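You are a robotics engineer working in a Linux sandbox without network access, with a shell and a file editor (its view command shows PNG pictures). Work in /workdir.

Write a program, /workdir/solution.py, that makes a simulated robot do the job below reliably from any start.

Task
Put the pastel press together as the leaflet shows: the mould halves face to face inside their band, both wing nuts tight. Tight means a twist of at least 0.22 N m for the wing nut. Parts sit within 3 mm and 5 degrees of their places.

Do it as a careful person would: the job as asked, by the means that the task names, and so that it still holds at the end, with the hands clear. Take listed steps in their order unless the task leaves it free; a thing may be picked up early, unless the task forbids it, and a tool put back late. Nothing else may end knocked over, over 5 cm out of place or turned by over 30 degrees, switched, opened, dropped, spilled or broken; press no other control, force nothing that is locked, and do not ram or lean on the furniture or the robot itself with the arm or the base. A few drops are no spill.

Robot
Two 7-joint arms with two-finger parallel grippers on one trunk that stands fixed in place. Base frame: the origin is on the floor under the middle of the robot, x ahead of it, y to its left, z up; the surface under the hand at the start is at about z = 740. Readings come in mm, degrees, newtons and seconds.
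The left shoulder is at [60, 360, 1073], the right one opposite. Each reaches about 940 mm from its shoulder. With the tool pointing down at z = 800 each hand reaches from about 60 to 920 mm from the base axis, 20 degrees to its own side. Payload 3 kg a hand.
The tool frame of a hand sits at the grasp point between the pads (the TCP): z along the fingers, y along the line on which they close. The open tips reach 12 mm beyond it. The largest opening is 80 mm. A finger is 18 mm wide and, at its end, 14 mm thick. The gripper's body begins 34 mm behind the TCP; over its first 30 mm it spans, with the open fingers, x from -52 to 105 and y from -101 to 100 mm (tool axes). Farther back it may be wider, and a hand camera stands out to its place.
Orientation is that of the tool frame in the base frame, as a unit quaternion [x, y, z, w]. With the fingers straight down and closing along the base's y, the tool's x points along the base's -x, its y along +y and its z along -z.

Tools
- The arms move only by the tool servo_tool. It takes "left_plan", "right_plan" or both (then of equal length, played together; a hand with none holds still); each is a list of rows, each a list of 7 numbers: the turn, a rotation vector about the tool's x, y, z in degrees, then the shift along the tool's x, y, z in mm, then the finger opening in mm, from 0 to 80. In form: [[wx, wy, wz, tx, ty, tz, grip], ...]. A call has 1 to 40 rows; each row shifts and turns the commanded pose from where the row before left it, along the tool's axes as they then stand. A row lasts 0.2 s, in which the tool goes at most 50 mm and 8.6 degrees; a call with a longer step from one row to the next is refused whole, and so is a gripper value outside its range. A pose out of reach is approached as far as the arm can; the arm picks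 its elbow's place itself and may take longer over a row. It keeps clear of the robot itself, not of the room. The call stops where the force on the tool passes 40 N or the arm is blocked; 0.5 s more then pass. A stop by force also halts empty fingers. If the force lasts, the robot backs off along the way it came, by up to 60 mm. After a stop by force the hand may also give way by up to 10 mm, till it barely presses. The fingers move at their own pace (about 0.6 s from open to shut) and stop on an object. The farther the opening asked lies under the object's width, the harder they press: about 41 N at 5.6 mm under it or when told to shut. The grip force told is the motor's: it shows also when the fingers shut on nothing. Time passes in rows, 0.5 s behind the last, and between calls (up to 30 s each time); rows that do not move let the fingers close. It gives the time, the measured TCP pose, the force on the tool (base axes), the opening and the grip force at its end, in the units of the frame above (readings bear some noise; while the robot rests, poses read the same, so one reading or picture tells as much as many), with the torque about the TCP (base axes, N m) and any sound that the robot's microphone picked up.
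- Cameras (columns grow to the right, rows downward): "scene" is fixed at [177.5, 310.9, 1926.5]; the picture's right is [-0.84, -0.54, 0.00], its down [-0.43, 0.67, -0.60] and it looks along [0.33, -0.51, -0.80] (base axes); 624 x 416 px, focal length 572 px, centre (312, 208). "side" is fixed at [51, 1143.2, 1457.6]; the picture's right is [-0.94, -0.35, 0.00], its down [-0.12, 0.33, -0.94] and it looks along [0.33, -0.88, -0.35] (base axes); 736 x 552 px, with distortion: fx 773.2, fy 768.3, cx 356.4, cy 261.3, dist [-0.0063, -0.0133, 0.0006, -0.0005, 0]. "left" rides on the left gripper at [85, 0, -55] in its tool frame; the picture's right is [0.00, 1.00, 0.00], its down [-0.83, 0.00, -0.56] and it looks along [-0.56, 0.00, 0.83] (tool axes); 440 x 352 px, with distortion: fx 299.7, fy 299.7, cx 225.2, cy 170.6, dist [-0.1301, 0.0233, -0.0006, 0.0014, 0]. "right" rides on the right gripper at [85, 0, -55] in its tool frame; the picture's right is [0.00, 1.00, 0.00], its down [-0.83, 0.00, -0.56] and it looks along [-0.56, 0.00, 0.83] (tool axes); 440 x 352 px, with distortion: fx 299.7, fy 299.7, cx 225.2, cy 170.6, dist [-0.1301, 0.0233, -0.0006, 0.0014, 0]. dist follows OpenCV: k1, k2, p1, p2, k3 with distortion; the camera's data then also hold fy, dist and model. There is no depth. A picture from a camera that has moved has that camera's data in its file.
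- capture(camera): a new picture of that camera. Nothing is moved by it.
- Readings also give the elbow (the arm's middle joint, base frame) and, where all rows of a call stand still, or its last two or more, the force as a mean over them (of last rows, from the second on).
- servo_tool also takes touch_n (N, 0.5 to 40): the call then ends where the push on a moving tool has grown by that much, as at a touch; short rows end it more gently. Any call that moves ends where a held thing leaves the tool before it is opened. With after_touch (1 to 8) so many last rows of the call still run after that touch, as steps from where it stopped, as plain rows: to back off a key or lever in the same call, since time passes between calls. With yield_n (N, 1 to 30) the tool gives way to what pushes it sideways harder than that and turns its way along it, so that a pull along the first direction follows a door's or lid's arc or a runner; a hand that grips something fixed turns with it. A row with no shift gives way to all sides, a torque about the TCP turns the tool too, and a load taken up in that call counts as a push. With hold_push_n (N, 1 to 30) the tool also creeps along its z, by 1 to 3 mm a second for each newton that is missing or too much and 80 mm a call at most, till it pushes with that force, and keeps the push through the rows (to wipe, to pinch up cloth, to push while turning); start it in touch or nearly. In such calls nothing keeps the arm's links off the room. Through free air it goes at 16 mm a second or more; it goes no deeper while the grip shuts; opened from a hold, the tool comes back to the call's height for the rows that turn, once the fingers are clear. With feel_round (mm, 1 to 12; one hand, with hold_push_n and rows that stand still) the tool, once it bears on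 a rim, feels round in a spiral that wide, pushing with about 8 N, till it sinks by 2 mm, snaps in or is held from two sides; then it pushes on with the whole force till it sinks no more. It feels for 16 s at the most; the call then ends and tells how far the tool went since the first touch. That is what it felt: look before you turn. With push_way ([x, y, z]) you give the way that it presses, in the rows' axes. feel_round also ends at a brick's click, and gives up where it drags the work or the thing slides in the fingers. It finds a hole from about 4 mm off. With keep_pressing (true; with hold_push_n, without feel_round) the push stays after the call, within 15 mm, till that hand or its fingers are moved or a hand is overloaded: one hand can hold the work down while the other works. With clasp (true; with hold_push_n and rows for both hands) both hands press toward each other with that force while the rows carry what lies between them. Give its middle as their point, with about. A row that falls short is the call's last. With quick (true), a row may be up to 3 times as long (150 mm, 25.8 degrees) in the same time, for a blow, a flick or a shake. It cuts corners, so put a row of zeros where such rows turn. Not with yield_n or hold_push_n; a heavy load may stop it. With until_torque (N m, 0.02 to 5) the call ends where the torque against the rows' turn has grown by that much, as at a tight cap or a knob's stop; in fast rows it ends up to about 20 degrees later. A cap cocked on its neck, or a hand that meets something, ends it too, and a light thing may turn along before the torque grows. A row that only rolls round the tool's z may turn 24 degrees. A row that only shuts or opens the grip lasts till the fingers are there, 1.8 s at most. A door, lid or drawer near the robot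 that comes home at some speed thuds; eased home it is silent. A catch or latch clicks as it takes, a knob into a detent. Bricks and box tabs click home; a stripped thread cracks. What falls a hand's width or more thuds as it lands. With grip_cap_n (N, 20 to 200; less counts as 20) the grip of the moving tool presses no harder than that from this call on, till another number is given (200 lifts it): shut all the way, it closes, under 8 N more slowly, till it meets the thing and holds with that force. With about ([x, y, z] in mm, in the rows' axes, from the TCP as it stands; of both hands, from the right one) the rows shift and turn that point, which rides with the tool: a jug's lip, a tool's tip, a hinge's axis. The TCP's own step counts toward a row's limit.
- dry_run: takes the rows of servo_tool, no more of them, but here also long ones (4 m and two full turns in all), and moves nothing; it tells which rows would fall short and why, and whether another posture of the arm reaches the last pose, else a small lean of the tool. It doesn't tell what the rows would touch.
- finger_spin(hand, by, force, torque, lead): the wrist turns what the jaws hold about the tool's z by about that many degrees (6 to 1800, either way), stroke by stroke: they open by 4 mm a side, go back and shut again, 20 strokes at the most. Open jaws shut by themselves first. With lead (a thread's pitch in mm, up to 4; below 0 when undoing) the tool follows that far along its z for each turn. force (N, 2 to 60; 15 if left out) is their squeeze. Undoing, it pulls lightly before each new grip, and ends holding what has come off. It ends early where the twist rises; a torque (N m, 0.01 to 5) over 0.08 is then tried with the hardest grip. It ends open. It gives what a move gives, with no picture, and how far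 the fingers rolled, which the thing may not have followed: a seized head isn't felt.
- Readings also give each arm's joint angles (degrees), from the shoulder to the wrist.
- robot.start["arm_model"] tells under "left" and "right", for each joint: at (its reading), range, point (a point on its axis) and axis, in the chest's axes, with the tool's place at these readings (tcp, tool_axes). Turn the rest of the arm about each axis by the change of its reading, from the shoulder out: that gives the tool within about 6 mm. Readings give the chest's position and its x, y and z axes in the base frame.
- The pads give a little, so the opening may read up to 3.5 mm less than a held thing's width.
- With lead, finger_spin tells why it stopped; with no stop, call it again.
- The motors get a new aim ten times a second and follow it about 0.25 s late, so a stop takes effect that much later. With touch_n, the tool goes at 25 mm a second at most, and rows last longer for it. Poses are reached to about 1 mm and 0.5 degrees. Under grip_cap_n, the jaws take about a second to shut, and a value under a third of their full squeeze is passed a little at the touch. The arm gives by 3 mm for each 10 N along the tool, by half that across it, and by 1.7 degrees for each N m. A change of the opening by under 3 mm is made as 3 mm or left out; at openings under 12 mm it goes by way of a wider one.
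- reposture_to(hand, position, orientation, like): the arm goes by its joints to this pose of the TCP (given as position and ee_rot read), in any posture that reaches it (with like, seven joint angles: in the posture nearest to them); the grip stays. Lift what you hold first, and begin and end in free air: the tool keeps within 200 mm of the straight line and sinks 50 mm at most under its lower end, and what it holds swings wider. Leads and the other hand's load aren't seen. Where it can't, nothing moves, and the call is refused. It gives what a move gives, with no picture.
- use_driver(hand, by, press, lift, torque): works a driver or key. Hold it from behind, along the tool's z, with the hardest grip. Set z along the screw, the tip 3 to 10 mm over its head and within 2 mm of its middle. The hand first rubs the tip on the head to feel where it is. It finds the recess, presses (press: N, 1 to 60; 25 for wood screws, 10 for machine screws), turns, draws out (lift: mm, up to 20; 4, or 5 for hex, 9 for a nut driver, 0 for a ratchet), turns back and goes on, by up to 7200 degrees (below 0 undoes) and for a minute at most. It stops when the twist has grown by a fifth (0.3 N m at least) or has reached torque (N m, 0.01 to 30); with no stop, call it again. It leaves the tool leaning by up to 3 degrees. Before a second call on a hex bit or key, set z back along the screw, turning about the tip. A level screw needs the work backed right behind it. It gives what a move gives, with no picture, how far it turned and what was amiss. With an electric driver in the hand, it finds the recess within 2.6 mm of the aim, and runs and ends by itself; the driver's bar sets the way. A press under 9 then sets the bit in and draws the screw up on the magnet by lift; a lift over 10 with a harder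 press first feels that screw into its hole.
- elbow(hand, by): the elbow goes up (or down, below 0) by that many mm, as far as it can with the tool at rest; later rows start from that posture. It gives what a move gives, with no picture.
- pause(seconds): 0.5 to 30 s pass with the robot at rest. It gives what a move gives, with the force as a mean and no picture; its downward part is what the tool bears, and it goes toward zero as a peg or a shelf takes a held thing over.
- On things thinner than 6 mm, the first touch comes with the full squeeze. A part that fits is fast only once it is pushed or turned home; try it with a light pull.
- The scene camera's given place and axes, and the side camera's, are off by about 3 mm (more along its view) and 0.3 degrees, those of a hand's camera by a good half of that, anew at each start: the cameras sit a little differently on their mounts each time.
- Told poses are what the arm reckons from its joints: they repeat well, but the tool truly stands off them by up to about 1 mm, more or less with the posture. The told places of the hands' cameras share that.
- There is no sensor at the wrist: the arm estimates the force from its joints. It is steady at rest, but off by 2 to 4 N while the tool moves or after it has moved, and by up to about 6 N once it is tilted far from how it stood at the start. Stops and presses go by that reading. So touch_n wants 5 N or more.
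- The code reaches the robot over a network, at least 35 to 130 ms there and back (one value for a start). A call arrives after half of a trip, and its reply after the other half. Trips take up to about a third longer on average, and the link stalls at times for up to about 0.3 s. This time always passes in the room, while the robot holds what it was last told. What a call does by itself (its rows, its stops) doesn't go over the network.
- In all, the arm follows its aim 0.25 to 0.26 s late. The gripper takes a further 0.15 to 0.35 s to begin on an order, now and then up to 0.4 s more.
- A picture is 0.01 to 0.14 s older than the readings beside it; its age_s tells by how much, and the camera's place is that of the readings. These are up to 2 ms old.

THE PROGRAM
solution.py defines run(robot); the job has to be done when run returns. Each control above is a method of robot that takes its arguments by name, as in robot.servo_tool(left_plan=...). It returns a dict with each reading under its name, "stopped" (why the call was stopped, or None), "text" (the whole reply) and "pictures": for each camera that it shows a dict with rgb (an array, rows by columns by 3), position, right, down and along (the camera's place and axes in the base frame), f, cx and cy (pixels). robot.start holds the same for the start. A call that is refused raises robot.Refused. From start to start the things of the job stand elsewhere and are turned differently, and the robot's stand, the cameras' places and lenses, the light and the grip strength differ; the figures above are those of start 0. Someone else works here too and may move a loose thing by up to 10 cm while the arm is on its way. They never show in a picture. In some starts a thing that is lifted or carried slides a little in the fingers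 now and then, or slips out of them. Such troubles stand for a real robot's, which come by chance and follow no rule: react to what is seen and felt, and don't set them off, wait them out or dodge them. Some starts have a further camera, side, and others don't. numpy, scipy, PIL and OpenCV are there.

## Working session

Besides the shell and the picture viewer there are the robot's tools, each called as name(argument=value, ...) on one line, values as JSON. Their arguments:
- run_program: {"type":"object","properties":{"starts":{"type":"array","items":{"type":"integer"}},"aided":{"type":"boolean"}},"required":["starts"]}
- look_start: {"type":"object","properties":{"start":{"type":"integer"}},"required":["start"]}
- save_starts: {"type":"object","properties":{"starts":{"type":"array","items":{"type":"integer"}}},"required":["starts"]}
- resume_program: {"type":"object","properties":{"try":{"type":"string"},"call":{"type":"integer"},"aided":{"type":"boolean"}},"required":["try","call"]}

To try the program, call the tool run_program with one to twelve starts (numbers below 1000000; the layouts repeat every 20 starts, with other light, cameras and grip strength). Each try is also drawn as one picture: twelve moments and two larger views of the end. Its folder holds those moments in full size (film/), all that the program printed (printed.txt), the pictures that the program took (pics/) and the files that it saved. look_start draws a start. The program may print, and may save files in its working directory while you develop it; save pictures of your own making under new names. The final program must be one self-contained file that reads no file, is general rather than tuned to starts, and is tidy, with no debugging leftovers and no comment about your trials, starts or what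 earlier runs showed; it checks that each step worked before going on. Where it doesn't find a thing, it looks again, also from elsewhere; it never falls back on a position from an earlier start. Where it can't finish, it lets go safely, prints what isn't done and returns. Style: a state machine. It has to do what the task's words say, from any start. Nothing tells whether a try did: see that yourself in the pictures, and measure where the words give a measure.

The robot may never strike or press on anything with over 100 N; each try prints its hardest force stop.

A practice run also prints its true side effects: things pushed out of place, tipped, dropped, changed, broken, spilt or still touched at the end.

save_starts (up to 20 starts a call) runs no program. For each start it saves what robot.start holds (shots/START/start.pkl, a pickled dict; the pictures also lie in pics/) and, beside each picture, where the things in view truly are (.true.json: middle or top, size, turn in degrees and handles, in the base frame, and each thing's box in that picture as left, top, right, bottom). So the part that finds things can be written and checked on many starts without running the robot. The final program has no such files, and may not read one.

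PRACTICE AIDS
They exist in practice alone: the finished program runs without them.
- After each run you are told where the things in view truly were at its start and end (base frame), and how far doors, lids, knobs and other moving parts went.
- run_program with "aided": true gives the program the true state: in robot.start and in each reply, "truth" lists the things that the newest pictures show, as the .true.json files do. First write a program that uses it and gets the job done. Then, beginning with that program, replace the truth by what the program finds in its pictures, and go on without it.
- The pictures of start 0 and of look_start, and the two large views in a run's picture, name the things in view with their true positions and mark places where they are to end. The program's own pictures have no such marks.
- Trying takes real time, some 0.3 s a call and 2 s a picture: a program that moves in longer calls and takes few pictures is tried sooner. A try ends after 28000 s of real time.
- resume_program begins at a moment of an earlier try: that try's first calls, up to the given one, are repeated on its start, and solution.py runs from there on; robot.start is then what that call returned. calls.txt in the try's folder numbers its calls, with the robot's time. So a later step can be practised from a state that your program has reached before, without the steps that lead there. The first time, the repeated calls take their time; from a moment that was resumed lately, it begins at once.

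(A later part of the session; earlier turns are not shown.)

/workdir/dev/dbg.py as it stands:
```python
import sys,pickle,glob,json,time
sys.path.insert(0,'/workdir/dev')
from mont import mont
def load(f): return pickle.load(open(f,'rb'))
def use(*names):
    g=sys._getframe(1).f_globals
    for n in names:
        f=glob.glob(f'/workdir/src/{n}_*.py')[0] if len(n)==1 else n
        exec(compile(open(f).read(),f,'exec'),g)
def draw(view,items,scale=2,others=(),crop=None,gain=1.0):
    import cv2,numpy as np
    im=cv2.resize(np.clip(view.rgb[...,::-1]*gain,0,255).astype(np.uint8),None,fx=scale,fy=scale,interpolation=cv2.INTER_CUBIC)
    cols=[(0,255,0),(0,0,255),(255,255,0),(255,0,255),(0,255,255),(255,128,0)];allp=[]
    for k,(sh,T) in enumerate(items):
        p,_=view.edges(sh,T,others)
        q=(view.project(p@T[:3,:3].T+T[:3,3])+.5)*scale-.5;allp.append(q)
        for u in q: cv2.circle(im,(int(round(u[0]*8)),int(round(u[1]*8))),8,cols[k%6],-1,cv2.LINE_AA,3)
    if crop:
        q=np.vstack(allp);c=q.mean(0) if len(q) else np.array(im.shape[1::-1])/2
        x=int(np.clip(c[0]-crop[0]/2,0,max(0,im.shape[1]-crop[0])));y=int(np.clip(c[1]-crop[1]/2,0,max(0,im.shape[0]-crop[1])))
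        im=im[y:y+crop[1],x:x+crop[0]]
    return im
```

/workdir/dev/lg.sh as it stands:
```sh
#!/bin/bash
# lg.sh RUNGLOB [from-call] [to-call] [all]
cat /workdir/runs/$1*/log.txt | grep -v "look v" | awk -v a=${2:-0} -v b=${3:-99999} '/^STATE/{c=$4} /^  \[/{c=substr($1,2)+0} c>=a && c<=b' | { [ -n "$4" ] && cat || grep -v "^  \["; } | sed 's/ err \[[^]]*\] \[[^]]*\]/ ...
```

```bash
cd /workdir; dev/lg.sh 024_start24 40 150 all | cut -c1-210 | sed 's/ q \[[^]]*\]//' | head -120
```

```text
 [40] r n6 {'touch_n': 15} -> [815.6 -184.7 828.9] yaw 3.0 lean [0.3 0.3] F [-0.4 -0.2 0.6] Tq [-0.0 -0.0 -0.0] gap 23.0 
hand 70 v16 [-14.8 84.1 30.8] tilt 0.6 [-0.9 0.1 46.0] rv [0. 179.7 -0.2]
> set_down call 41 plunger
 [42] r n34 -> [597.6 -371. 812.8] yaw 3.2 lean [0.3 0.3] F [-1.8 -2.4 1.7] Tq [0.2 -0.2 0.0] gap 23.0 
hand 76 v17 [170.4 -134.4 14.3 ] tilt 0.6 [-1.0 0.1 46.1] rv [0. 179.8 -0.2]
 [44] r n3 -> [597.2 -369.7 806.5] yaw 3.2 lean [-0.2 -0.1] F [0. -2.1 0.7] Tq [0.1 0.0 0.0] gap 23.0 
 [45] r n5 {'touch_n': 7} -> [597.1 -369.4 798.2] yaw 3.2 lean [-0.2 -0.0] F [-1.3 -1.5 3.1] Tq [-0.0 0.0 0.0] gap 23.0 
 [46] r n1 -> [597.1 -369.6 797.2] yaw 3.2 lean [-0.2 -0.0] F [-1.3 -1.6 1.3] Tq [0.0 -0.0 0.1] gap 38.1 
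 [47] r n6 -> [596.7 -369.7 842.8] yaw 3.2 lean [-0.2 -0.0] F [-1.2 0.3 -0.3] Tq [-0.1 -0.0 0.0] gap 38.1 
> locate call 47 plunger
 [48] r n7 -> [623.1 -369.6 850.8] yaw -0.1 lean [0.0 6.0] F [0.7 1.1 1.1] Tq [-0.2 0.0 0.0] gap 80.1 
 [50] r n23 -> [586.2 -392.6 850.2] yaw -119.8 lean [5.2 -3.0] F [-0.6 -1.1 0.7] Tq [0.0 -0.0 0.0] gap 80.1 
locate 67 v19 [169.4 -136.1 0.3] tilt 0.0
> choose call 51 plunger
> next_part call 51 plunger
> locate call 51 mould half
 [52] r n25 -> [717.6 78.2 883.2] yaw -30.1 lean [2.9 5.0] F [-1. -1.5 1.2] Tq [0.0 -0.1 -0.0] gap 80.1 
 [54] r n27 -> [697.5 95.3 883.1] yaw 119.8 lean [-5.4 -3.2] F [-0.1 -1.2 -0.8] Tq [0.0 -0.0 -0.0] gap 80.1 
locate 75 v21 [-281.3 -36.5 -0.9 ] tilt 0.0
> choose call 55 mould half
> pick call 55 mould half
 [56] r n1 -> [697.5 95.3 883.2] yaw 119.8 lean [-5.4 -3.2] F [-0.2 -1.2 -0.7] Tq [0.0 -0.0 -0.0] gap 32.2 
 [57] r n9 -> [705.6 68.3 850. ] yaw 100.1 lean [-0.0 0.0] F [1.1 0.2 1.2] Tq [-0.1 0.1 -0.0] gap 32.2 
pick 61 v22 [-282.1 -36.7 -0.7] tilt 0.0
 [59] r n2 -> [705.6 69.4 838.3] yaw 100.3 lean [0.1 -0.3] F [0.2 -0.1 0.3] Tq [-0.1 0.0 0.0] gap 32.2 
 [60] r n2 -> [705.4 67.9 832.8] yaw 100.3 lean [0.1 -0.2] F [-0.2 0.6 1. ] Tq [-0.1 0.0 0.0] gap 32.2 
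 [61] r n8 {'touch_n': 9} -> [705.8 68.8 805.6] yaw 100.3 lean [-0.1 0.1] F [0.8 -2.2 1.7] Tq [-0.0 0.2 0.0] gap 32.2 
 [62] r n1 -> [705.8 68.9 805.7] yaw 100.3 lean [-0.0 0.1] F [0.8 -2.4 1.6] Tq [0.0 0.1 0. ] gap 17.9 
 [63] r n6 {'touch_n': 15} -> [705.3 68.3 836.1] yaw 100.3 lean [-0.0 0.0] F [0.2 -0.4 0.3] Tq [-0.0 0.0 0. ] gap 17.9 
hand 79 v23 [-280.6 -37.0 30.5] tilt 0.3 [-15.0 9.0 53.0] rv [179.8 0.1 -0.3]
> build_in call 64 mould half
 [66] r n47 -> [723.3 -183.3 831.1] yaw -89.5 lean [-0.0 0.4 ] F [2.9 -0.7 -0.1] Tq [0.0 0.2 0.0] gap 17.9 
hand 79 v24 [-1.0 -0.1 25.6] tilt 0.3 [-14.9 9.0 53. ] rv [179.8 0.1 -0.4]
 [68] r n2 -> [724.2 -183.4 825.5] yaw -89.6 lean [-0.6 -0. ] F [-0.2 -0.9 0. ] Tq [-0.0 0.0 -0.0] gap 17.9 
 [69] r n2 -> [724.1 -183.2 822.2] yaw -89.6 lean [-0.1 -0. ] F [0.4 -0.8 0.1] Tq [-0.0 0.1 0.0] gap 17.9 
 [70] r n6 {'touch_n': 7} -> [724.2 -183.5 813.2] yaw -89.5 lean [-0.3 0.1] F [-0.3 -1.5 2.5] Tq [0.0 0.0 0.0] gap 17.9 
 [71] r n1 -> [723.5 -183.3 811.6] yaw -89.5 lean [-0.1 0.1] F [-0.7 -2.4 -0.5] Tq [0.1 -0.0 0.0] gap 22.7 
 [72] r n6 -> [724. -183.4 856. ] yaw -89.5 lean [-0.3 0.1] F [1. 0.1 0.2] Tq [-0.0 0.1 -0.0] gap 22.7 
> check_seat call 72 mould half
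seat 66 v25 [0.1 0.2 7.3] tilt 0.1
> tick_off call 73 mould half
PRINT mould half is in
> next_part call 73 mould half
> locate call 73 mould half
 [74] r n20 -> [724.8 127.1 876.6] yaw -0.2 lean [-0.1 -21.7] F [1.2 -2.2 1.4] Tq [0.1 0.1 0.1] gap 80.1 
 [76] r n16 -> [741.7 95.4 877.9] yaw 59.9 lean [19.1 -11.0] F [0.5 -2.6 1.2] Tq [0.2 -0.0 0.0] gap 80.1 
locate 74 v27 [-321.5 17.0 -0.5 ] tilt 0.0
> choose call 77 mould half
> pick call 77 mould half
 [78] r n37 -> [419.8 -618.9 1031.1] yaw -0.1 lean [-0.2 0. ] F [0.8 -1.4 0.3] Tq [0.0 0.2 -0.0] gap 80.1 
 [79] l n1 -> [420.1 299.6 1029.7] yaw -0.0 lean [0.1 -0.2] F [1. 0.8 1.1] Tq [0.2 0.1 -0.0] gap 31.9 
 [80] l n22 -> [753.6 141.2 851.5] yaw -75.3 lean [0.2 -0.3] F [1.7 1.8 1.2] Tq [0. 0.3 0.0] gap 31.9 
pick 79 v28 [-322.6 16.9 -0.6] tilt 0.0
 [82] l n2 -> [754.2 141.5 839.4] yaw -75.3 lean [-0.2 0.3] F [1. 0.7 0.7] Tq [-0.0 0.0 0.1] gap 31.9 
 [83] l n2 -> [754.6 141.6 833.1] yaw -75.7 lean [0.2 -0.3] F [0.4 0.5 0.8] Tq [0.0 0.0 0.0] gap 31.9 
 [84] l n8 {'touch_n': 9} -> [754.4 141.6 806.2] yaw -75.7 lean [0.1 -0.1] F [1. 1.8 0.9] Tq [-0.1 0.1 0.1] gap 31.9 
 [85] l n1 -> [754.6 141.6 806.3] yaw -75.7 lean [0.2 -0.3] F [1.3 1.9 1. ] Tq [-0.0 0.1 0.0] gap 17.6 
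 [86] l n6 {'touch_n': 15} -> [754.6 141.6 835.8] yaw -75.7 lean [0.2 -0.2] F [0.7 1.1 -0.6] Tq [-0.0 0.1 -0.0] gap 17.6 
hand 72 v29 [-321.6 17.7 28.2 ] tilt 0.5 [-16.8 -9.3 54.7] rv [-0.3 -179.7 -0.8]
> set_down call 87 mould half
 [88] l n25 -> [676.3 -1. 821.8] yaw 14.2 lean [0.4 -0.1] F [0.2 1.4 -0.1] Tq [-0.0 -0.0 0.1] gap 17.6 
hand 77 v30 [-193.0 -37.5 14.8 ] tilt 0.3 [-16.6 -9.5 54.5 ] rv [-0.4 -179.7 -1.1]
 [90] l n3 -> [676.4 -0.1 815. ] yaw 14.2 lean [0.6 -0.1] F [1.2 1.9 0.3] Tq [0.0 0.1 -0.1 ] gap 17.6 
 [91] l n5 {'touch_n': 7} -> [676.7 -0.3 806.4] yaw 14.2 lean [0.4 -0.1] F [1.2 1.4 -0.4] Tq [-0.1 0.2 0.0] gap 17.9 
 [92] l n1 -> [676.7 -0.4 806.4] yaw 14.2 lean [0.9 -0.2] F [0.8 1.7 1.2] Tq [0.0 0.1 -0.0] gap 31.9 
 [93] l n6 -> [676.4 -1. 851.1] yaw 14.3 lean [0.5 0.1] F [0.5 2.8 0. ] Tq [-0.0 0.0 -0.0] gap 31.9 
> locate call 93 mould half
 [94] l n23 -> [421.6 301.3 1030.1] yaw -0.3 lean [-0.2 0.1] F [0.5 1.3 0.8] Tq [0.0 0.0 0.1] gap 31.9 
 [95] r n33 -> [699.5 -6.2 882.8] yaw -59.9 lean [4.9 3.0] F [0.8 -0.9 2.4] Tq [-0.0 0.1 -0.0] gap 80.1 
 [97] r n23 -> [697.6 17.9 883.7] yaw 59.9 lean [-5.0 3.1] F [0.2 -1.4 1.3] Tq [0.0 0.0 0.1] gap 80.1 
locate 70 v32 [-192.7 -38.7 -4.0] tilt 0.0
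> choose call 98 mould half
> pick call 98 mould half
 [99] r n1 -> [697.6 17.9 883.7] yaw 59.9 lean [-5.0 3.1] F [0.2 -1.4 1.4] Tq [0.0 0.0 0.1] gap 31.9 
 [100] r n12 -> [676.4 -1. 847.5] yaw 14.8 lean [-0.1 -0.1] F [0.4 -0.2 -0.6] Tq [-0.1 0.1 0.0] gap 31.9 
pick 72 v33 [-192.9 -38.6 -3.8] tilt 0.0
 [102] r n2 -> [676.6 -0.3 835.5] yaw 14.2 lean [-0.1 -0.1] F [-0.1 0.2 -0.2] Tq [-0.1 0.0 0. ] gap 31.9 
 [103] r n2 -> [676.6 -0.6 829.9] yaw 14.8 lean [0.0 0.4] F [0.5 0.3 -0.7] Tq [-0.1 0.0 0.1] gap 31.9 
 [104] r n8 {'touch_n': 9} -> [676.5 -0.5 802.7] yaw 14.8 lean [0.0 0.4] F [-0.2 -0.9 1.6] Tq [-0.0 -0.0 0.0] gap 31.9 
 [105] r n1 -> [676.6 -0.6 802.9] yaw 14.8 lean [0.0 0.4] F [0.3 -0.9 1.6] Tq [-0.0 -0.0 0.0] gap 17.9 
 [106] r n6 {'touch_n': 15} -> [676.4 -1. 832.9] yaw 14.8 lean [-0.0 0.4] F [-0.2 -1.2 -1.1] Tq [0.0 0.1 0.0] gap 17.9 
hand 72 v34 [-192.7 -39.8 27.4 ] tilt 0.4 [-15.2 -8.9 53.4] rv [-0.0 179.9 0.1]
> build_in call 107 mould half
 [108] r n35 -> [763.3 -182.9 829.4] yaw -89.5 lean [-0.1 -0. ] F [-0.3 -0.3 -0.6] Tq [0. -0.0 -0.0] gap 17.9 
hand 78 v35 [-0.1 21.5 23.4] tilt 0.2 [-15.1 -9.1 53.6 ] rv [0.0 -179.8 -0.3]
 [110] r n2 -> [761.7 -182.9 826.5] yaw -90.0 lean [0. 0.] F [-0.8 -0.2 -0.9] Tq [-0.0 0.0 0.0] gap 17.9 
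 [111] r n2 -> [761.7 -182.6 822.7] yaw -90.0 lean [-0.0 -0.5] F [1.3 0.4 -1.4] Tq [-0.1 0.0 0.0] gap 17.9 
 [112] r n3 {'touch_n': 7} -> [761.3 -182.6 818.1] yaw -90.0 lean [-0.0 -0.4] F [0. -0.2 -1.8] Tq [-0.0 0.0 -0.0] gap 17.9 
 [113] r n1 -> [761.4 -182.6 818.2] yaw -90.0 lean [-0.0 -0.5] F [0.3 -0.2 -0.9] Tq [-0.0 0.0 -0.0] gap 22.7 
 [114] r n6 -> [762.6 -182.8 863.6] yaw -90.0 lean [-0.1 -0. ] F [1.4 -1.2 0.5] Tq [-0.0 0.1 -0.0] gap 22.7 
> check_seat call 114 mould half
seat 79 v36 [-1.4 19.8 12.0] tilt 0.2
> join call 115 mould half
 [116] r n1 -> [762.7 -182.8 863.7] yaw -90.0 lean [-0.1 -0. ] F [1.4 -1.2 0.6] Tq [-0.0 0.1 -0.0] gap 71.7 
 [117] r n33 -> [741.7 -213.8 847.2] yaw 90.0 lean [-0.0 0.0] F [0.4 0.4 2.1] Tq [-0.0 0.0 0.0] gap 71.7 
 [118] r n11 {'touch_n': 9} -> [741.5 -213.7 804.5] yaw 90.0 lean [-0.0 0.2] F [1.1 -0.6 0.9] Tq [0. 0.1 -0.0] gap 71.7 
 [119] r n3 -> [743.4 -213.9 804.2] yaw 90.0 lean [-0.0 0.2] F [-0.1 -1.2 1.5] Tq [0.0 0.0 -0.0] gap 57.7 
 [120] r n3 -> [740.9 -214. 804.2] yaw 90.0 lean [-0.0 0.2] F [0.2 -1.3 0.2] Tq [-0.0 0.1 0.0] gap 51.8 
 [121] r n3 -> [737.6 -213.6 804.3] yaw 90.0 lean [-0.0 0.2] F [-0.2 -1.7 -0.1] Tq [0.0 0.1 0.0] gap 45.9 
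 [122] r n3 -> [734.3 -213.5 804.3] yaw 90.0 lean [-0.0 0.0] F [1.2 -0.7 -0.4] Tq [0.0 0.1 0.0] gap 39.8 
 [123] r n3 -> [732.4 -213.2 804.2] yaw 90.0 lean [-0.0 0.2] F [0.7 0.4 -1.2] Tq [-0.0 0.1 -0.0] gap 36.1 
 [124] r n1 -> [732.5 -213.2 804.2] yaw 90.0 lean [-0.0 0.2] F [1.1 -0.3 -1.2] Tq [0.0 0.0 -0.0] gap 35.8 
 [125] r n1 -> [732.5 -213.2 804.2] yaw 90.0 lean [-0.0 0.0] F [0.6 0. -1. ] Tq [-0.0 0.0 -0.0] gap 41.7 
 [126] r n1 -> [732.5 -213.2 804.2] yaw 90.0 lean [-0.0 0.0] F [0.5 0. -0.9] Tq [-0.0 0.0 -0.0] gap 35.8 
 [127] r n1 -> [732.5 -213.2 804.3] yaw 90.0 lean [-0.0 0.0] F [0.6 0. -1. ] Tq [-0.0 0.1 -0.0] gap 49.8 
 [128] r n6 -> [732.5 -214.8 849.5] yaw 90.0 lean [-0.2 0.0] F [1.3 0.2 -0.6] Tq [-0.1 0.1 -0.0] gap 49.8 
> check_seat call 128 mould half
seat 49 v37 [-0.1 0.1 10.4] tilt 0.2
> locate call 129 mould half
 [130] r n8 -> [743.2 -186.1 892.3] yaw 89.8 lean [-6. 0.1] F [0.8 -0.9 0. ] Tq [0.0 0.1 -0.0] gap 79.8 
 [132] r n33 -> [742.9 -213.7 893.2] yaw -90.0 lean [5.9 0.2] F [0.9 -1. -0.5] Tq [0.0 0.1 -0.0] gap 79.8 
locate 75 v39 [-4.0 0.6 8.7] tilt 4.0
> choose call 133 mould half
> push call 133 mould half
SETBACK push Setback('there is no way to get at the mould half')
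PRINT setback in push: there is no way to get at the mould half
> recover call 133 mould half
 [134] r n6 -> [745.1 -218.8 938.8] yaw -90.0 lean [5.9 0.2] F [1.2 0.3 -0.3] Tq [-0.0 0.2 0.0] gap 79.8 
> next_part call 134 mould half
> locate call 134 mould half
```

```bash
cd /workdir; dev/lg.sh 024_start25 215 300 all | cut -c1-210 | sed 's/ q \[[^]]*\]//' | head -110
```

```text
 [215] r n2 -> [734.4 -215.7 884.6] yaw -90.1 lean [-0.7 0.0] F [1. 0.4 1.2] Tq [-0.1 0.0 0.1] gap 22.8 
 [216] r n20 {'touch_n': 7} -> [734.4 -215.9 845.7] yaw -90.1 lean [-0.6 0. ] F [-0.6 0.1 4. ] Tq [-0.0 -0.0 0.2] gap 22.8 
 [217] r n1 -> [734.3 -216.2 843.9] yaw -90.1 lean [-0.6 0. ] F [0.6 0.7 1.1] Tq [-0.0 0.0 0.1] gap 28.8 
 [218] r n6 -> [732.8 -215. 889.7] yaw -89.6 lean [-0.2 -0.4] F [-0.1 0.9 -0.7] Tq [0. -0.0 0.0] gap 28.8 
> check_seat call 218 plunger
seat 63 v61 [-30.5 0.7 42.8] tilt 0.2
> tick_off call 219 plunger
PRINT plunger is in
> next_part call 219 plunger
> locate call 219 plunger
 [220] r n24 -> [628.5 -524.8 850.1] yaw -120.0 lean [5.1 -3.2] F [-0.5 0.7 1.3] Tq [-0.2 0.0 0.1] gap 80.0 
 [222] r n23 -> [658. -504. 851.] yaw 0.0 lean [0. 5.6] F [0.1 0. 0.1] Tq [-0.1 -0.0 0.0] gap 80.0 
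locate 61 v63 [257.0 -97.5 1.4 ] tilt 0.0
> choose call 223 plunger
> pick call 223 plunger
 [224] r n1 -> [658. -504. 851.] yaw 0.0 lean [0. 5.6] F [0.1 0. 0.1] Tq [-0.1 -0.0 0.0] gap 38.0 
 [225] r n7 -> [635.9 -504.1 846.2] yaw 1.9 lean [0. -0.1] F [1.1 1.4 0.5] Tq [0.0 0.0 0.0] gap 38.0 
pick 62 v64 [257.0 -97.7 1.3] tilt 0.0
 [227] r n2 -> [636.5 -505.2 834.4] yaw 1.3 lean [0. -0.1] F [0.6 1. 1.5] Tq [-0.0 0.0 0.0] gap 38.0 
 [228] r n2 -> [635.2 -504.3 828.9] yaw 1.9 lean [0. -0.1] F [0.6 0.8 0.3] Tq [-0.0 0.0 0.0] gap 38.0 
 [229] r n8 {'touch_n': 9} -> [636. -504. 801.2] yaw 1.8 lean [0.1 -0.1] F [0.2 0.8 1.7] Tq [-0.2 -0.0 0.1] gap 38.0 
 [230] r n1 -> [636.1 -504. 801.1] yaw 1.8 lean [0.1 -0.1] F [0.1 0.8 1.9] Tq [-0.2 -0.0 0.1] gap 22.8 
 [231] r n6 {'touch_n': 15} -> [635.2 -504.7 831.7] yaw 1.8 lean [0. -0.1] F [0.8 0.5 0.6] Tq [-0.1 0.1 -0.1] gap 22.8 
hand 65 v65 [257.5 -97.0 30.5] tilt 0.5 [-1.3 -0.6 49.6] rv [-127.0 -127.0 -0.7]
> build_in call 232 plunger
 [233] r n24 -> [733.4 -245.4 888.4] yaw -89.5 lean [-0.0 -0.8] F [0.8 0.2 0.8] Tq [-0.0 0. 0.1] gap 22.8 
hand 73 v66 [-0.7 -0.0 87.1] tilt 0.2 [-1.5 -0.8 49.9] rv [-126.7 -126.7 -0.7]
 [235] r n2 -> [734.3 -246.4 885.8] yaw -90.0 lean [-0.0 -0.8] F [0.2 0.9 1.3] Tq [-0.1 -0.0 0.0] gap 22.8 
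 [236] r n2 -> [733.6 -246.1 881.5] yaw -90.0 lean [-0.0 -0.8] F [0.5 1.2 1.2] Tq [-0.1 -0.0 0.1] gap 22.8 
 [237] r n20 {'touch_n': 7} -> [734.1 -246.7 844.2] yaw -90.0 lean [-0.3 -0.8] F [-0.4 1.2 2.5] Tq [-0.2 -0.0 0.1] gap 22.8 
 [238] r n1 -> [734.6 -246. 844.3] yaw -90.0 lean [-0.3 -0.8] F [-0.1 0.8 2.1] Tq [-0.1 -0.1 0.1] gap 28.8 
 [239] r n6 -> [733.4 -246. 888.4] yaw -90.0 lean [-0.2 -0.8] F [1.2 0.5 -0.5] Tq [-0.0 0.0 -0.0] gap 28.8 
> check_seat call 239 plunger
seat 62 v67 [0.4 0.5 43.1] tilt 0.2
> tick_off call 240 plunger
PRINT plunger is in
> next_part call 240 plunger
> locate call 240 plunger
 [241] r n27 -> [782. -675.6 823.5] yaw -120.0 lean [4.9 -3.0] F [1.1 0.7 -0.5] Tq [-0.0 0.2 0.0] gap 80.0 
 [243] r n22 -> [796.3 -655.6 825.3] yaw 0.1 lean [0.0 -8.1] F [0.4 0.7 0.9] Tq [-0.3 -0.1 -0.0] gap 80.0 
locate 67 v69 [383.8 59. -3.4] tilt 83.0
> choose call 244 plunger
> pick call 244 plunger
 [245] r n1 -> [796.4 -655.6 825.4] yaw 0.0 lean [0. -8.1] F [0.3 0.7 0.9] Tq [-0.3 -0.1 -0.0] gap 30.4 
 [246] r n18 -> [780.8 -658.9 800.5] yaw 84.1 lean [10.0 -11.8] F [-0.1 1.6 1.1] Tq [-0.2 0.1 0.0] gap 30.4 
pick 73 v70 [383.4 59.8 -3.4] tilt 83.0
 [248] r n2 -> [783.7 -657.6 789.7] yaw 84.6 lean [10.1 -11.7] F [-1.1 1.3 0.4] Tq [-0.3 -0.1 -0.0] gap 30.4 
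 [249] r n2 -> [785.5 -655.6 783.2] yaw 84.1 lean [9.6 -12.2] F [-1.1 0. 0.6] Tq [-0.2 -0.1 0.1] gap 30.4 
 [250] r n8 {'touch_n': 9} -> [790.4 -650.9 759.4] yaw 84.0 lean [9.7 -12.1] F [-0.5 2.5 3.7] Tq [-0.3 0.0 -0.1] gap 30.4 
 [251] r n1 -> [791.2 -650.6 759. ] yaw 84.0 lean [9.7 -12.2] F [1.8 1.9 3.9] Tq [-0.3 -0.1 -0.0] gap 14.8 
 [252] r n6 {'touch_n': 15} -> [790.5 -650.7 788.3] yaw 84.0 lean [9.7 -12.1] F [-0.8 0.9 0.1] Tq [-0.1 -0.2 0. ] gap 14.8 
hand 43 v71 [385.3 61.3 26.4] tilt 81.6 [-15.4 -0.3 14.2] rv [-83.4 83.5 -58.9]
> set_down call 253 plunger
 [254] r n29 -> [627.2 -241. 781.4] yaw 53.8 lean [3.0 -16.2] F [0.3 1.9 0.7] Tq [-0.2 0.0 0.0] gap 14.8 
hand 63 v72 [-20.7 -92.8 19.9] tilt 83.9 [-16.4 -0.0 14.7] rv [-82.5 82.6 -59.6]
 [256] r n2 -> [624.9 -241.6 778.3] yaw 53.9 lean [2.5 -15.9] F [0.5 1.3 1.5] Tq [-0.1 -0.0 0.1] gap 14.8 
 [257] r n5 {'touch_n': 7} -> [625.7 -241.9 769.8] yaw 53.8 lean [2.5 -15.9] F [0.2 2.1 0.6] Tq [-0.4 0.0 0.1] gap 14.8 
 [258] r n1 -> [625.7 -242. 770.2] yaw 53.9 lean [2.5 -15.9] F [0.7 2. 1.3] Tq [-0.3 0.0 -0.0] gap 30.4 
 [259] r n6 -> [613.7 -244.1 811.9] yaw 53.9 lean [2.5 -15.4] F [1.2 2.3 -0.1] Tq [-0.2 -0.0 -0.0] gap 30.8 
> locate call 259 plunger
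 [260] r n9 -> [633.9 -227.9 835.4] yaw 59.9 lean [-5.3 3.0] F [0.4 -0.4 0.3] Tq [0.0 -0.0 0.0] gap 80.0 
 [262] r n23 -> [635.2 -265.5 835.2] yaw -60.2 lean [5.1 3.2] F [0. 0.5 0.3] Tq [-0.1 -0.0 -0.0] gap 80.0 
locate 75 v74 [-18.4 -93.2 7.4 ] tilt 83.0
> choose call 263 plunger
> pick call 263 plunger
 [264] r n1 -> [635.2 -265.5 835.2] yaw -60.2 lean [5.1 3.2] F [0. 0.5 0.3] Tq [-0.1 -0.0 -0.0] gap 38.0 
 [265] r n25 -> [597. -285.7 805.7] yaw 52.3 lean [27.9 -21.1] F [0. 3. 1.4] Tq [-0.3 0.1 -0.0] gap 38.0 
pick 38 v75 [-17.0 -92.2 7.4] tilt 83.0
 [267] r n2 -> [602.2 -281.5 794.7] yaw 52.5 lean [27.6 -21.3] F [-0.9 2.4 0.9] Tq [-0.3 -0.0 -0.1] gap 38.0 
 [268] r n2 -> [604.3 -278.7 791.1] yaw 52.0 lean [27.5 -21.6] F [-1.2 3.6 1.6] Tq [-0.5 -0.1 -0.1] gap 38.0 
 [269] r n8 {'touch_n': 9} -> [613.6 -266.3 768.6] yaw 52.0 lean [27.5 -21.6] F [-0.4 3.1 0.5] Tq [-0.4 -0.0 -0.0] gap 38.0 
 [270] r n1 -> [613.7 -266.1 768.4] yaw 52.0 lean [27.5 -21.6] F [-0.4 3.2 0.6] Tq [-0.4 -0.1 -0.0] gap 23.2 
 [271] r n6 {'touch_n': 15} -> [613.1 -265.7 798.7] yaw 52.0 lean [27.5 -21.6] F [0.2 3.1 0.7] Tq [-0.5 0.0 -0.3] gap 23.2 
hand 54 v76 [-14.2 -94.7 49.5] tilt 94.7 [-34.5 -0.0 22.2] rv [-80.4 97.7 -46.2]
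> set_down call 272 plunger
 [273] r n35 -> [623.3 -248.3 807.2] yaw -128.3 lean [44.2 -34.9] F [-0.1 5. 1.8] Tq [-0.4 -0.1 -0.2] gap 23.2 
hand 55 v77 [0.3 -110.9 16.6] tilt 3.2 [-33.3 -0.1 21.5] rv [-80.5 97.8 -46.2]
 [275] r n3 -> [623.7 -249.8 799.5] yaw -128.1 lean [44.4 -34.9] F [-1.3 6.5 2.9] Tq [-0.6 -0.1 -0.2] gap 23.2 
 [276] r n5 {'touch_n': 7} -> [623.6 -250.1 799.5] yaw -128.2 lean [44.1 -34.9] F [-1.2 5.2 2.1] Tq [-0.6 -0.1 -0.2] gap 23.2 ["stopped in row 3 touch
SETBACK set_down Setback('something is in the way where the part was to go')
PRINT setback in set_down: something is in the way where the part was to go
> recover call 276 plunger
 [277] r n15 {'touch_n': 20} -> [623.5 -249.5 858.3] yaw -128.2 lean [44.2 -34.8] F [-0.9 4.8 -0.6] Tq [-0.3 -0.0 -0.6 ] gap 23.2 
 [278] r n8 -> [622.9 -249.3 806.2] yaw -128.1 lean [47.1 -36.4] F [-1. 5.4 0.3] Tq [-0.5 -0.0 -0.4] gap 23.2 
hand 57 v78 [-0.4 -110.1 16.0] tilt 0.4 [-33.1 -0.1 21.3] rv [-80.4 97.8 -46.2]
 [280] r n3 -> [623.2 -249.2 799.4] yaw -127.8 lean [47. -36.8] F [1.1 5.2 3.7] Tq [-0.6 -0.0 -0.2] gap 23.2 
 [281] r n5 {'touch_n': 7} -> [623.1 -249.3 799.4] yaw -127.7 lean [47.1 -36.7] F [-0.3 4.7 1.3] Tq [-0.6 -0.0 -0.3] gap 23.2 ["stopped in row 3 touch
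SETBACK recover Setback('something is in the way where the part was to go')
PRINT setback in recover: something is in the way where the part was to go
> recover call 281 plunger
 [282] r n15 {'touch_n': 20} -> [622.6 -249.3 858.4] yaw -128.2 lean [46.8 -37.1] F [-0.1 4.9 0.1] Tq [-0.4 0.0 -0.6] gap 23.2 
 [283] r n8 -> [622.4 -248.6 805.5] yaw -128.5 lean [46.6 -37.4] F [-0.9 4.9 1.5] Tq [-0.6 0.0 -0.4] gap 23.2 
hand 55 v79 [-0.8 -110.0 15.0] tilt 0.2 [-33.1 -0.1 21.2] rv [-80.4 97.7 -46.2]
 [285] r n3 -> [622.7 -250.1 799.3] yaw -128.5 lean [47.1 -36.9] F [-1.5 5.9 1.9] Tq [-0.5 0. -0.4] gap 23.2 
 [286] r n5 {'touch_n': 7} -> [622.6 -250.3 799.3] yaw -128.4 lean [47.0 -36.8] F [-1.7 5.2 1.1] Tq [-0.5 -0.0 -0.4] gap 23.2 ["stopped in row 3 touch
SETBACK recover Setback('something is in the way where the part was to go')
PRINT setback in recover: something is in the way where the part was to go
> recover call 286 plunger
 [287] r n15 {'touch_n': 20} -> [623.5 -250.3 857.8] yaw -128.4 lean [47.1 -36.8] F [-2.1 6.2 -0.9] Tq [-0.5 -0.1 -0.7] gap 23.2 
 [288] r n8 -> [622.3 -249.3 805.7] yaw -127.9 lean [46.7 -36.6] F [-1.1 5.3 1.8] Tq [-0.6 0.0 -0.4] gap 23.2 
hand 57 v80 [0.1 -110.3 15.6] tilt 0.4 [-33.1 -0.1 21.1] rv [-80.3 97.7 -46.3]
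 [290] r n3 -> [622.4 -248.8 799.1] yaw -128.1 lean [47.1 -37.1 ] F [-0.8 5.7 4.5] Tq [-0.5 0.0 -0.3] gap 23.2 
 [291] r n5 {'touch_n': 7} -> [622.2 -248.8 799.1] yaw -128.1 lean [47. -37.0] F [-0.4 4.9 2.5] Tq [-0.5 0.1 -0.3] gap 23.2 ["stopped in row 3 touch
SETBACK recover Setback('something is in the way where the part was to go')
PRINT setback in recover: something is in the way where the part was to go
> recover call 291 plunger
 [292] r n15 {'touch_n': 20} -> [622.6 -250.2 857.6] yaw -127.9 lean [47.1 -36.9] F [-0.9 5.7 -0.6] Tq [-0.5 -0.1 -0.6] gap 23.2 
 [293] r n8 -> [622.2 -248. 806.1] yaw -128.3 lean [47.4 -36.8] F [-0.2 5.7 0.6] Tq [-0.4 -0.0 -0.4] gap 23.2 
hand 59 v81 [-1.5 -110.7 15.8] tilt 0.4 [-33.1 -0.1 21.1] rv [-80.3 97.6 -46.3]
 [295] r n3 -> [622.9 -249.1 799.4] yaw -127.9 lean [47.2 -37.0] F [-0.6 6. 4.3] Tq [-0.5 0.0 -0.4] gap 23.2 
```

```bash
cd /workdir; cat dev/show.py | head -30; python3 dev/show.py 024_start25 1.2 3 74o 75o 76o 77o 78 80 ; ls runs/024_start25/film
```

```text
import sys; sys.path.insert(0,'/workdir/dev')
from dbg import *
use('a','b','c','d')
K={k.name:k for k in KIT+[BED,LEAFLET]}
def getview(f):
    d=load(f); v=View(d['pic'],d['tool'],inv(d['tool'])@d['frame'],jaws(round(d['gap']))); v.d=d; return v
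if __name__=='__main__':
    run,scale,cols=sys.argv[1],float(sys.argv[2]),int(sys.argv[3]); ims=[]
    for n in sys.argv[4:]:
        over=n.endswith('o'); v=getview(glob.glob(f'runs/{run}*/v{int(n.rstrip("o")):03d}.pkl')[0])
        items=[(K[k].shape,T) for k,T,h in v.d['parts']] if over else []
        im=draw(v,items,scale,items,gain=min(2.5,215/np.percentile(v.rgb,97))); cv2.putText(im,n,(4,16),0,.6,(0,255,255),2); ims.append(im)
    mont(ims,'tmp/m.png',cols)
00_0s.png
01_28s.png
02_84s.png
03_107s.png
04_139s.png
05_176s.png
06_234s.png
07_299s.png
08_372s.png
09_464s.png
10_590s.png
11_731s.png
```

View /workdir/tmp/m.png

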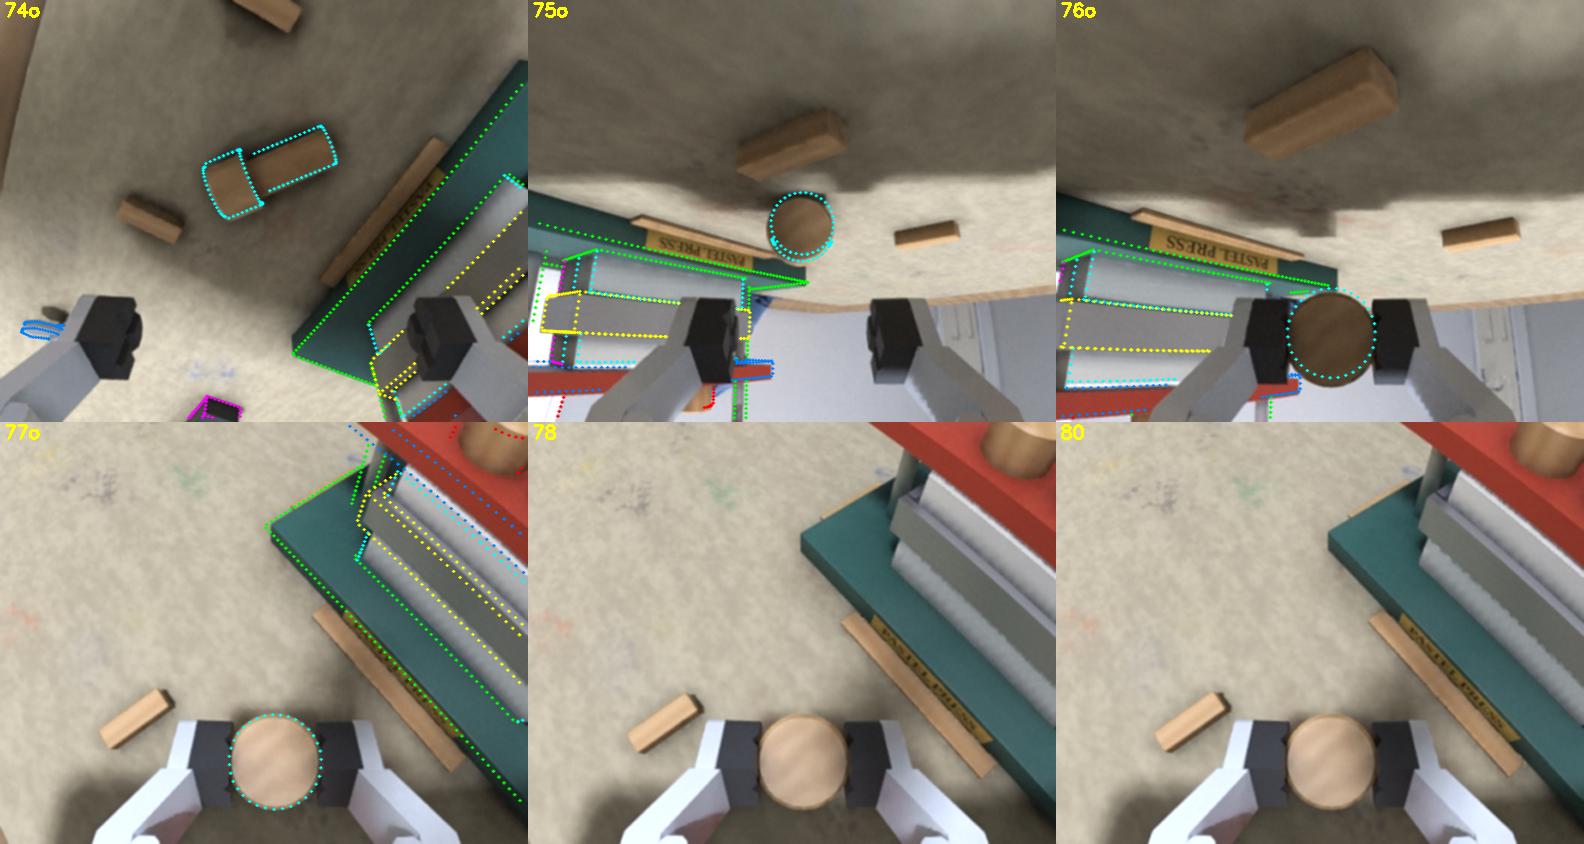

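```bash
cd /workdir; python3 dev/show.py 024_start24 1.6 2 36o 37o 38o 39o; grep -A1 -E "NOTE (seat|locate|hand)" runs/024_start24/log.txt | grep NOTE | sed -n 8,17p | cut -c1-150; for r in 023_start20 023_start22 024_start41 024_start43 024_start25 024_start26 024_start27; do echo $r; grep -E "NOTE seat" runs/$r/log.txt | head -3 | cut -c1-100; done
```

```text
NOTE seat 66 v25 [0.12 0.26 7.39] rv [  -0.06    0.11 -179.58] tilt 0.1
NOTE locate 74 v27 [-321.57   17.05   -0.5 ] rv [-0.03  0.   14.64] tilt 0.0
NOTE hand 72 v29 [-321.69   17.76   28.2 ] rv [-0.3   0.47 14.31] tilt 0.5 [-16.87  -9.34  54.77] rv [  -0.34 -179.74   -0.83]
NOTE hand 77 v30 [-193.01  -37.57   14.8 ] rv [ -0.06  -0.34 104.39] tilt 0.3 [-16.69  -9.51  54.5 ] rv [  -0.41 -179.77   -1.16]
NOTE locate 70 v32 [-192.78  -38.75   -4.01] rv [ -0.03   0.03 104.52] tilt 0.0
NOTE hand 72 v34 [-192.74  -39.81   27.4 ] rv [ -0.39   0.26 104.69] tilt 0.4 [-15.27  -8.98  53.44] rv [ -0.03 179.96   0.18]
NOTE hand 78 v35 [-0.15 21.5  23.41] rv [-0.17  0.11  0.34] tilt 0.2 [-15.18  -9.13  53.6 ] rv [   0.04 -179.89   -0.37]
NOTE seat 79 v36 [-1.42 19.81 12.02] rv [-0.22  0.1  -0.  ] tilt 0.2
NOTE seat 49 v37 [-0.17  0.13 10.46] rv [-0.04  0.14 -0.5 ] tilt 0.2
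NOTE locate 75 v39 [-4.04  0.64  8.78] rv [ 0.18  3.95 -0.01] tilt 4.0
023_start20
NOTE seat 68 v18 [-0.59  1.27  7.67] rv [  1.78   0.3  179.62] tilt 1.1
NOTE seat 75 v24 [-0.53 20.28 14.93] rv [ 0.07  0.26 -0.02] tilt 0.3
NOTE seat 59 v25 [0.1  0.32 7.54] rv [ 0.2  -0.04 -0.32] tilt 0.2
023_start22
NOTE seat 73 v18 [0.04 0.79 7.6 ] rv [   0.3    -0.24 -179.85] tilt 0.2
NOTE seat 78 v28 [-0.55 19.9  14.83] rv [ 0.03  0.06 -0.49] tilt 0.1
NOTE seat 72 v31 [-0.44 -0.32  7.39] rv [0.12 0.2  0.08] tilt 0.2
024_start41
NOTE seat 61 v18 [0.19 3.   7.91] rv [   0.04    0.65 -178.47] tilt 0.4
NOTE seat 62 v24 [0.41 0.42 7.99] rv [   0.4     0.16 -179.9 ] tilt 0.3
NOTE seat 74 v34 [-0.15 20.09 15.12] rv [0.09 0.07 0.16] tilt 0.1
024_start43
NOTE seat 71 v18 [-0.17  0.25  7.95] rv [  0.02  -0.13 179.72] tilt 0.1
NOTE seat 82 v29 [-0.49 19.95 14.44] rv [-0.14 -0.04 -0.01] tilt 0.2
NOTE seat 66 v30 [-0.03  0.1   7.56] rv [ 0.08 -0.09 -0.13] tilt 0.1
024_start25
NOTE seat 67 v31 [-0.04  0.36  7.08] rv [   0.12   -0.03 -179.47] tilt 0.1
NOTE seat 76 v42 [-0.47 18.52 14.53] rv [-0.13  0.16 -0.27] tilt 0.2
NOTE seat 63 v43 [0.32 0.35 7.86] rv [ 0.07  0.03 -0.29] tilt 0.1
024_start26
NOTE seat 56 v23 [ 0.11  4.38 10.06] rv [  0.24  -0.33 179.91] tilt 0.3
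NOTE seat 74 v29 [-0.43  0.29  7.44] rv [  -0.08   -0.5  -179.97] tilt 0.3
NOTE seat 74 v40 [ 0.51 20.65 14.86] rv [ 0.02 -0.01  0.2 ] tilt 0.0
024_start27
NOTE seat 60 v23 [0.68 0.21 7.64] rv [ -0.38   0.05 179.87] tilt 0.2
NOTE seat 79 v29 [ 0.69 20.64 14.69] rv [0.2  0.01 0.18] tilt 0.2
NOTE seat 53 v30 [-0.29  1.02  7.63] rv [ 0.32 -0.08 -0.28] tilt 0.4
```

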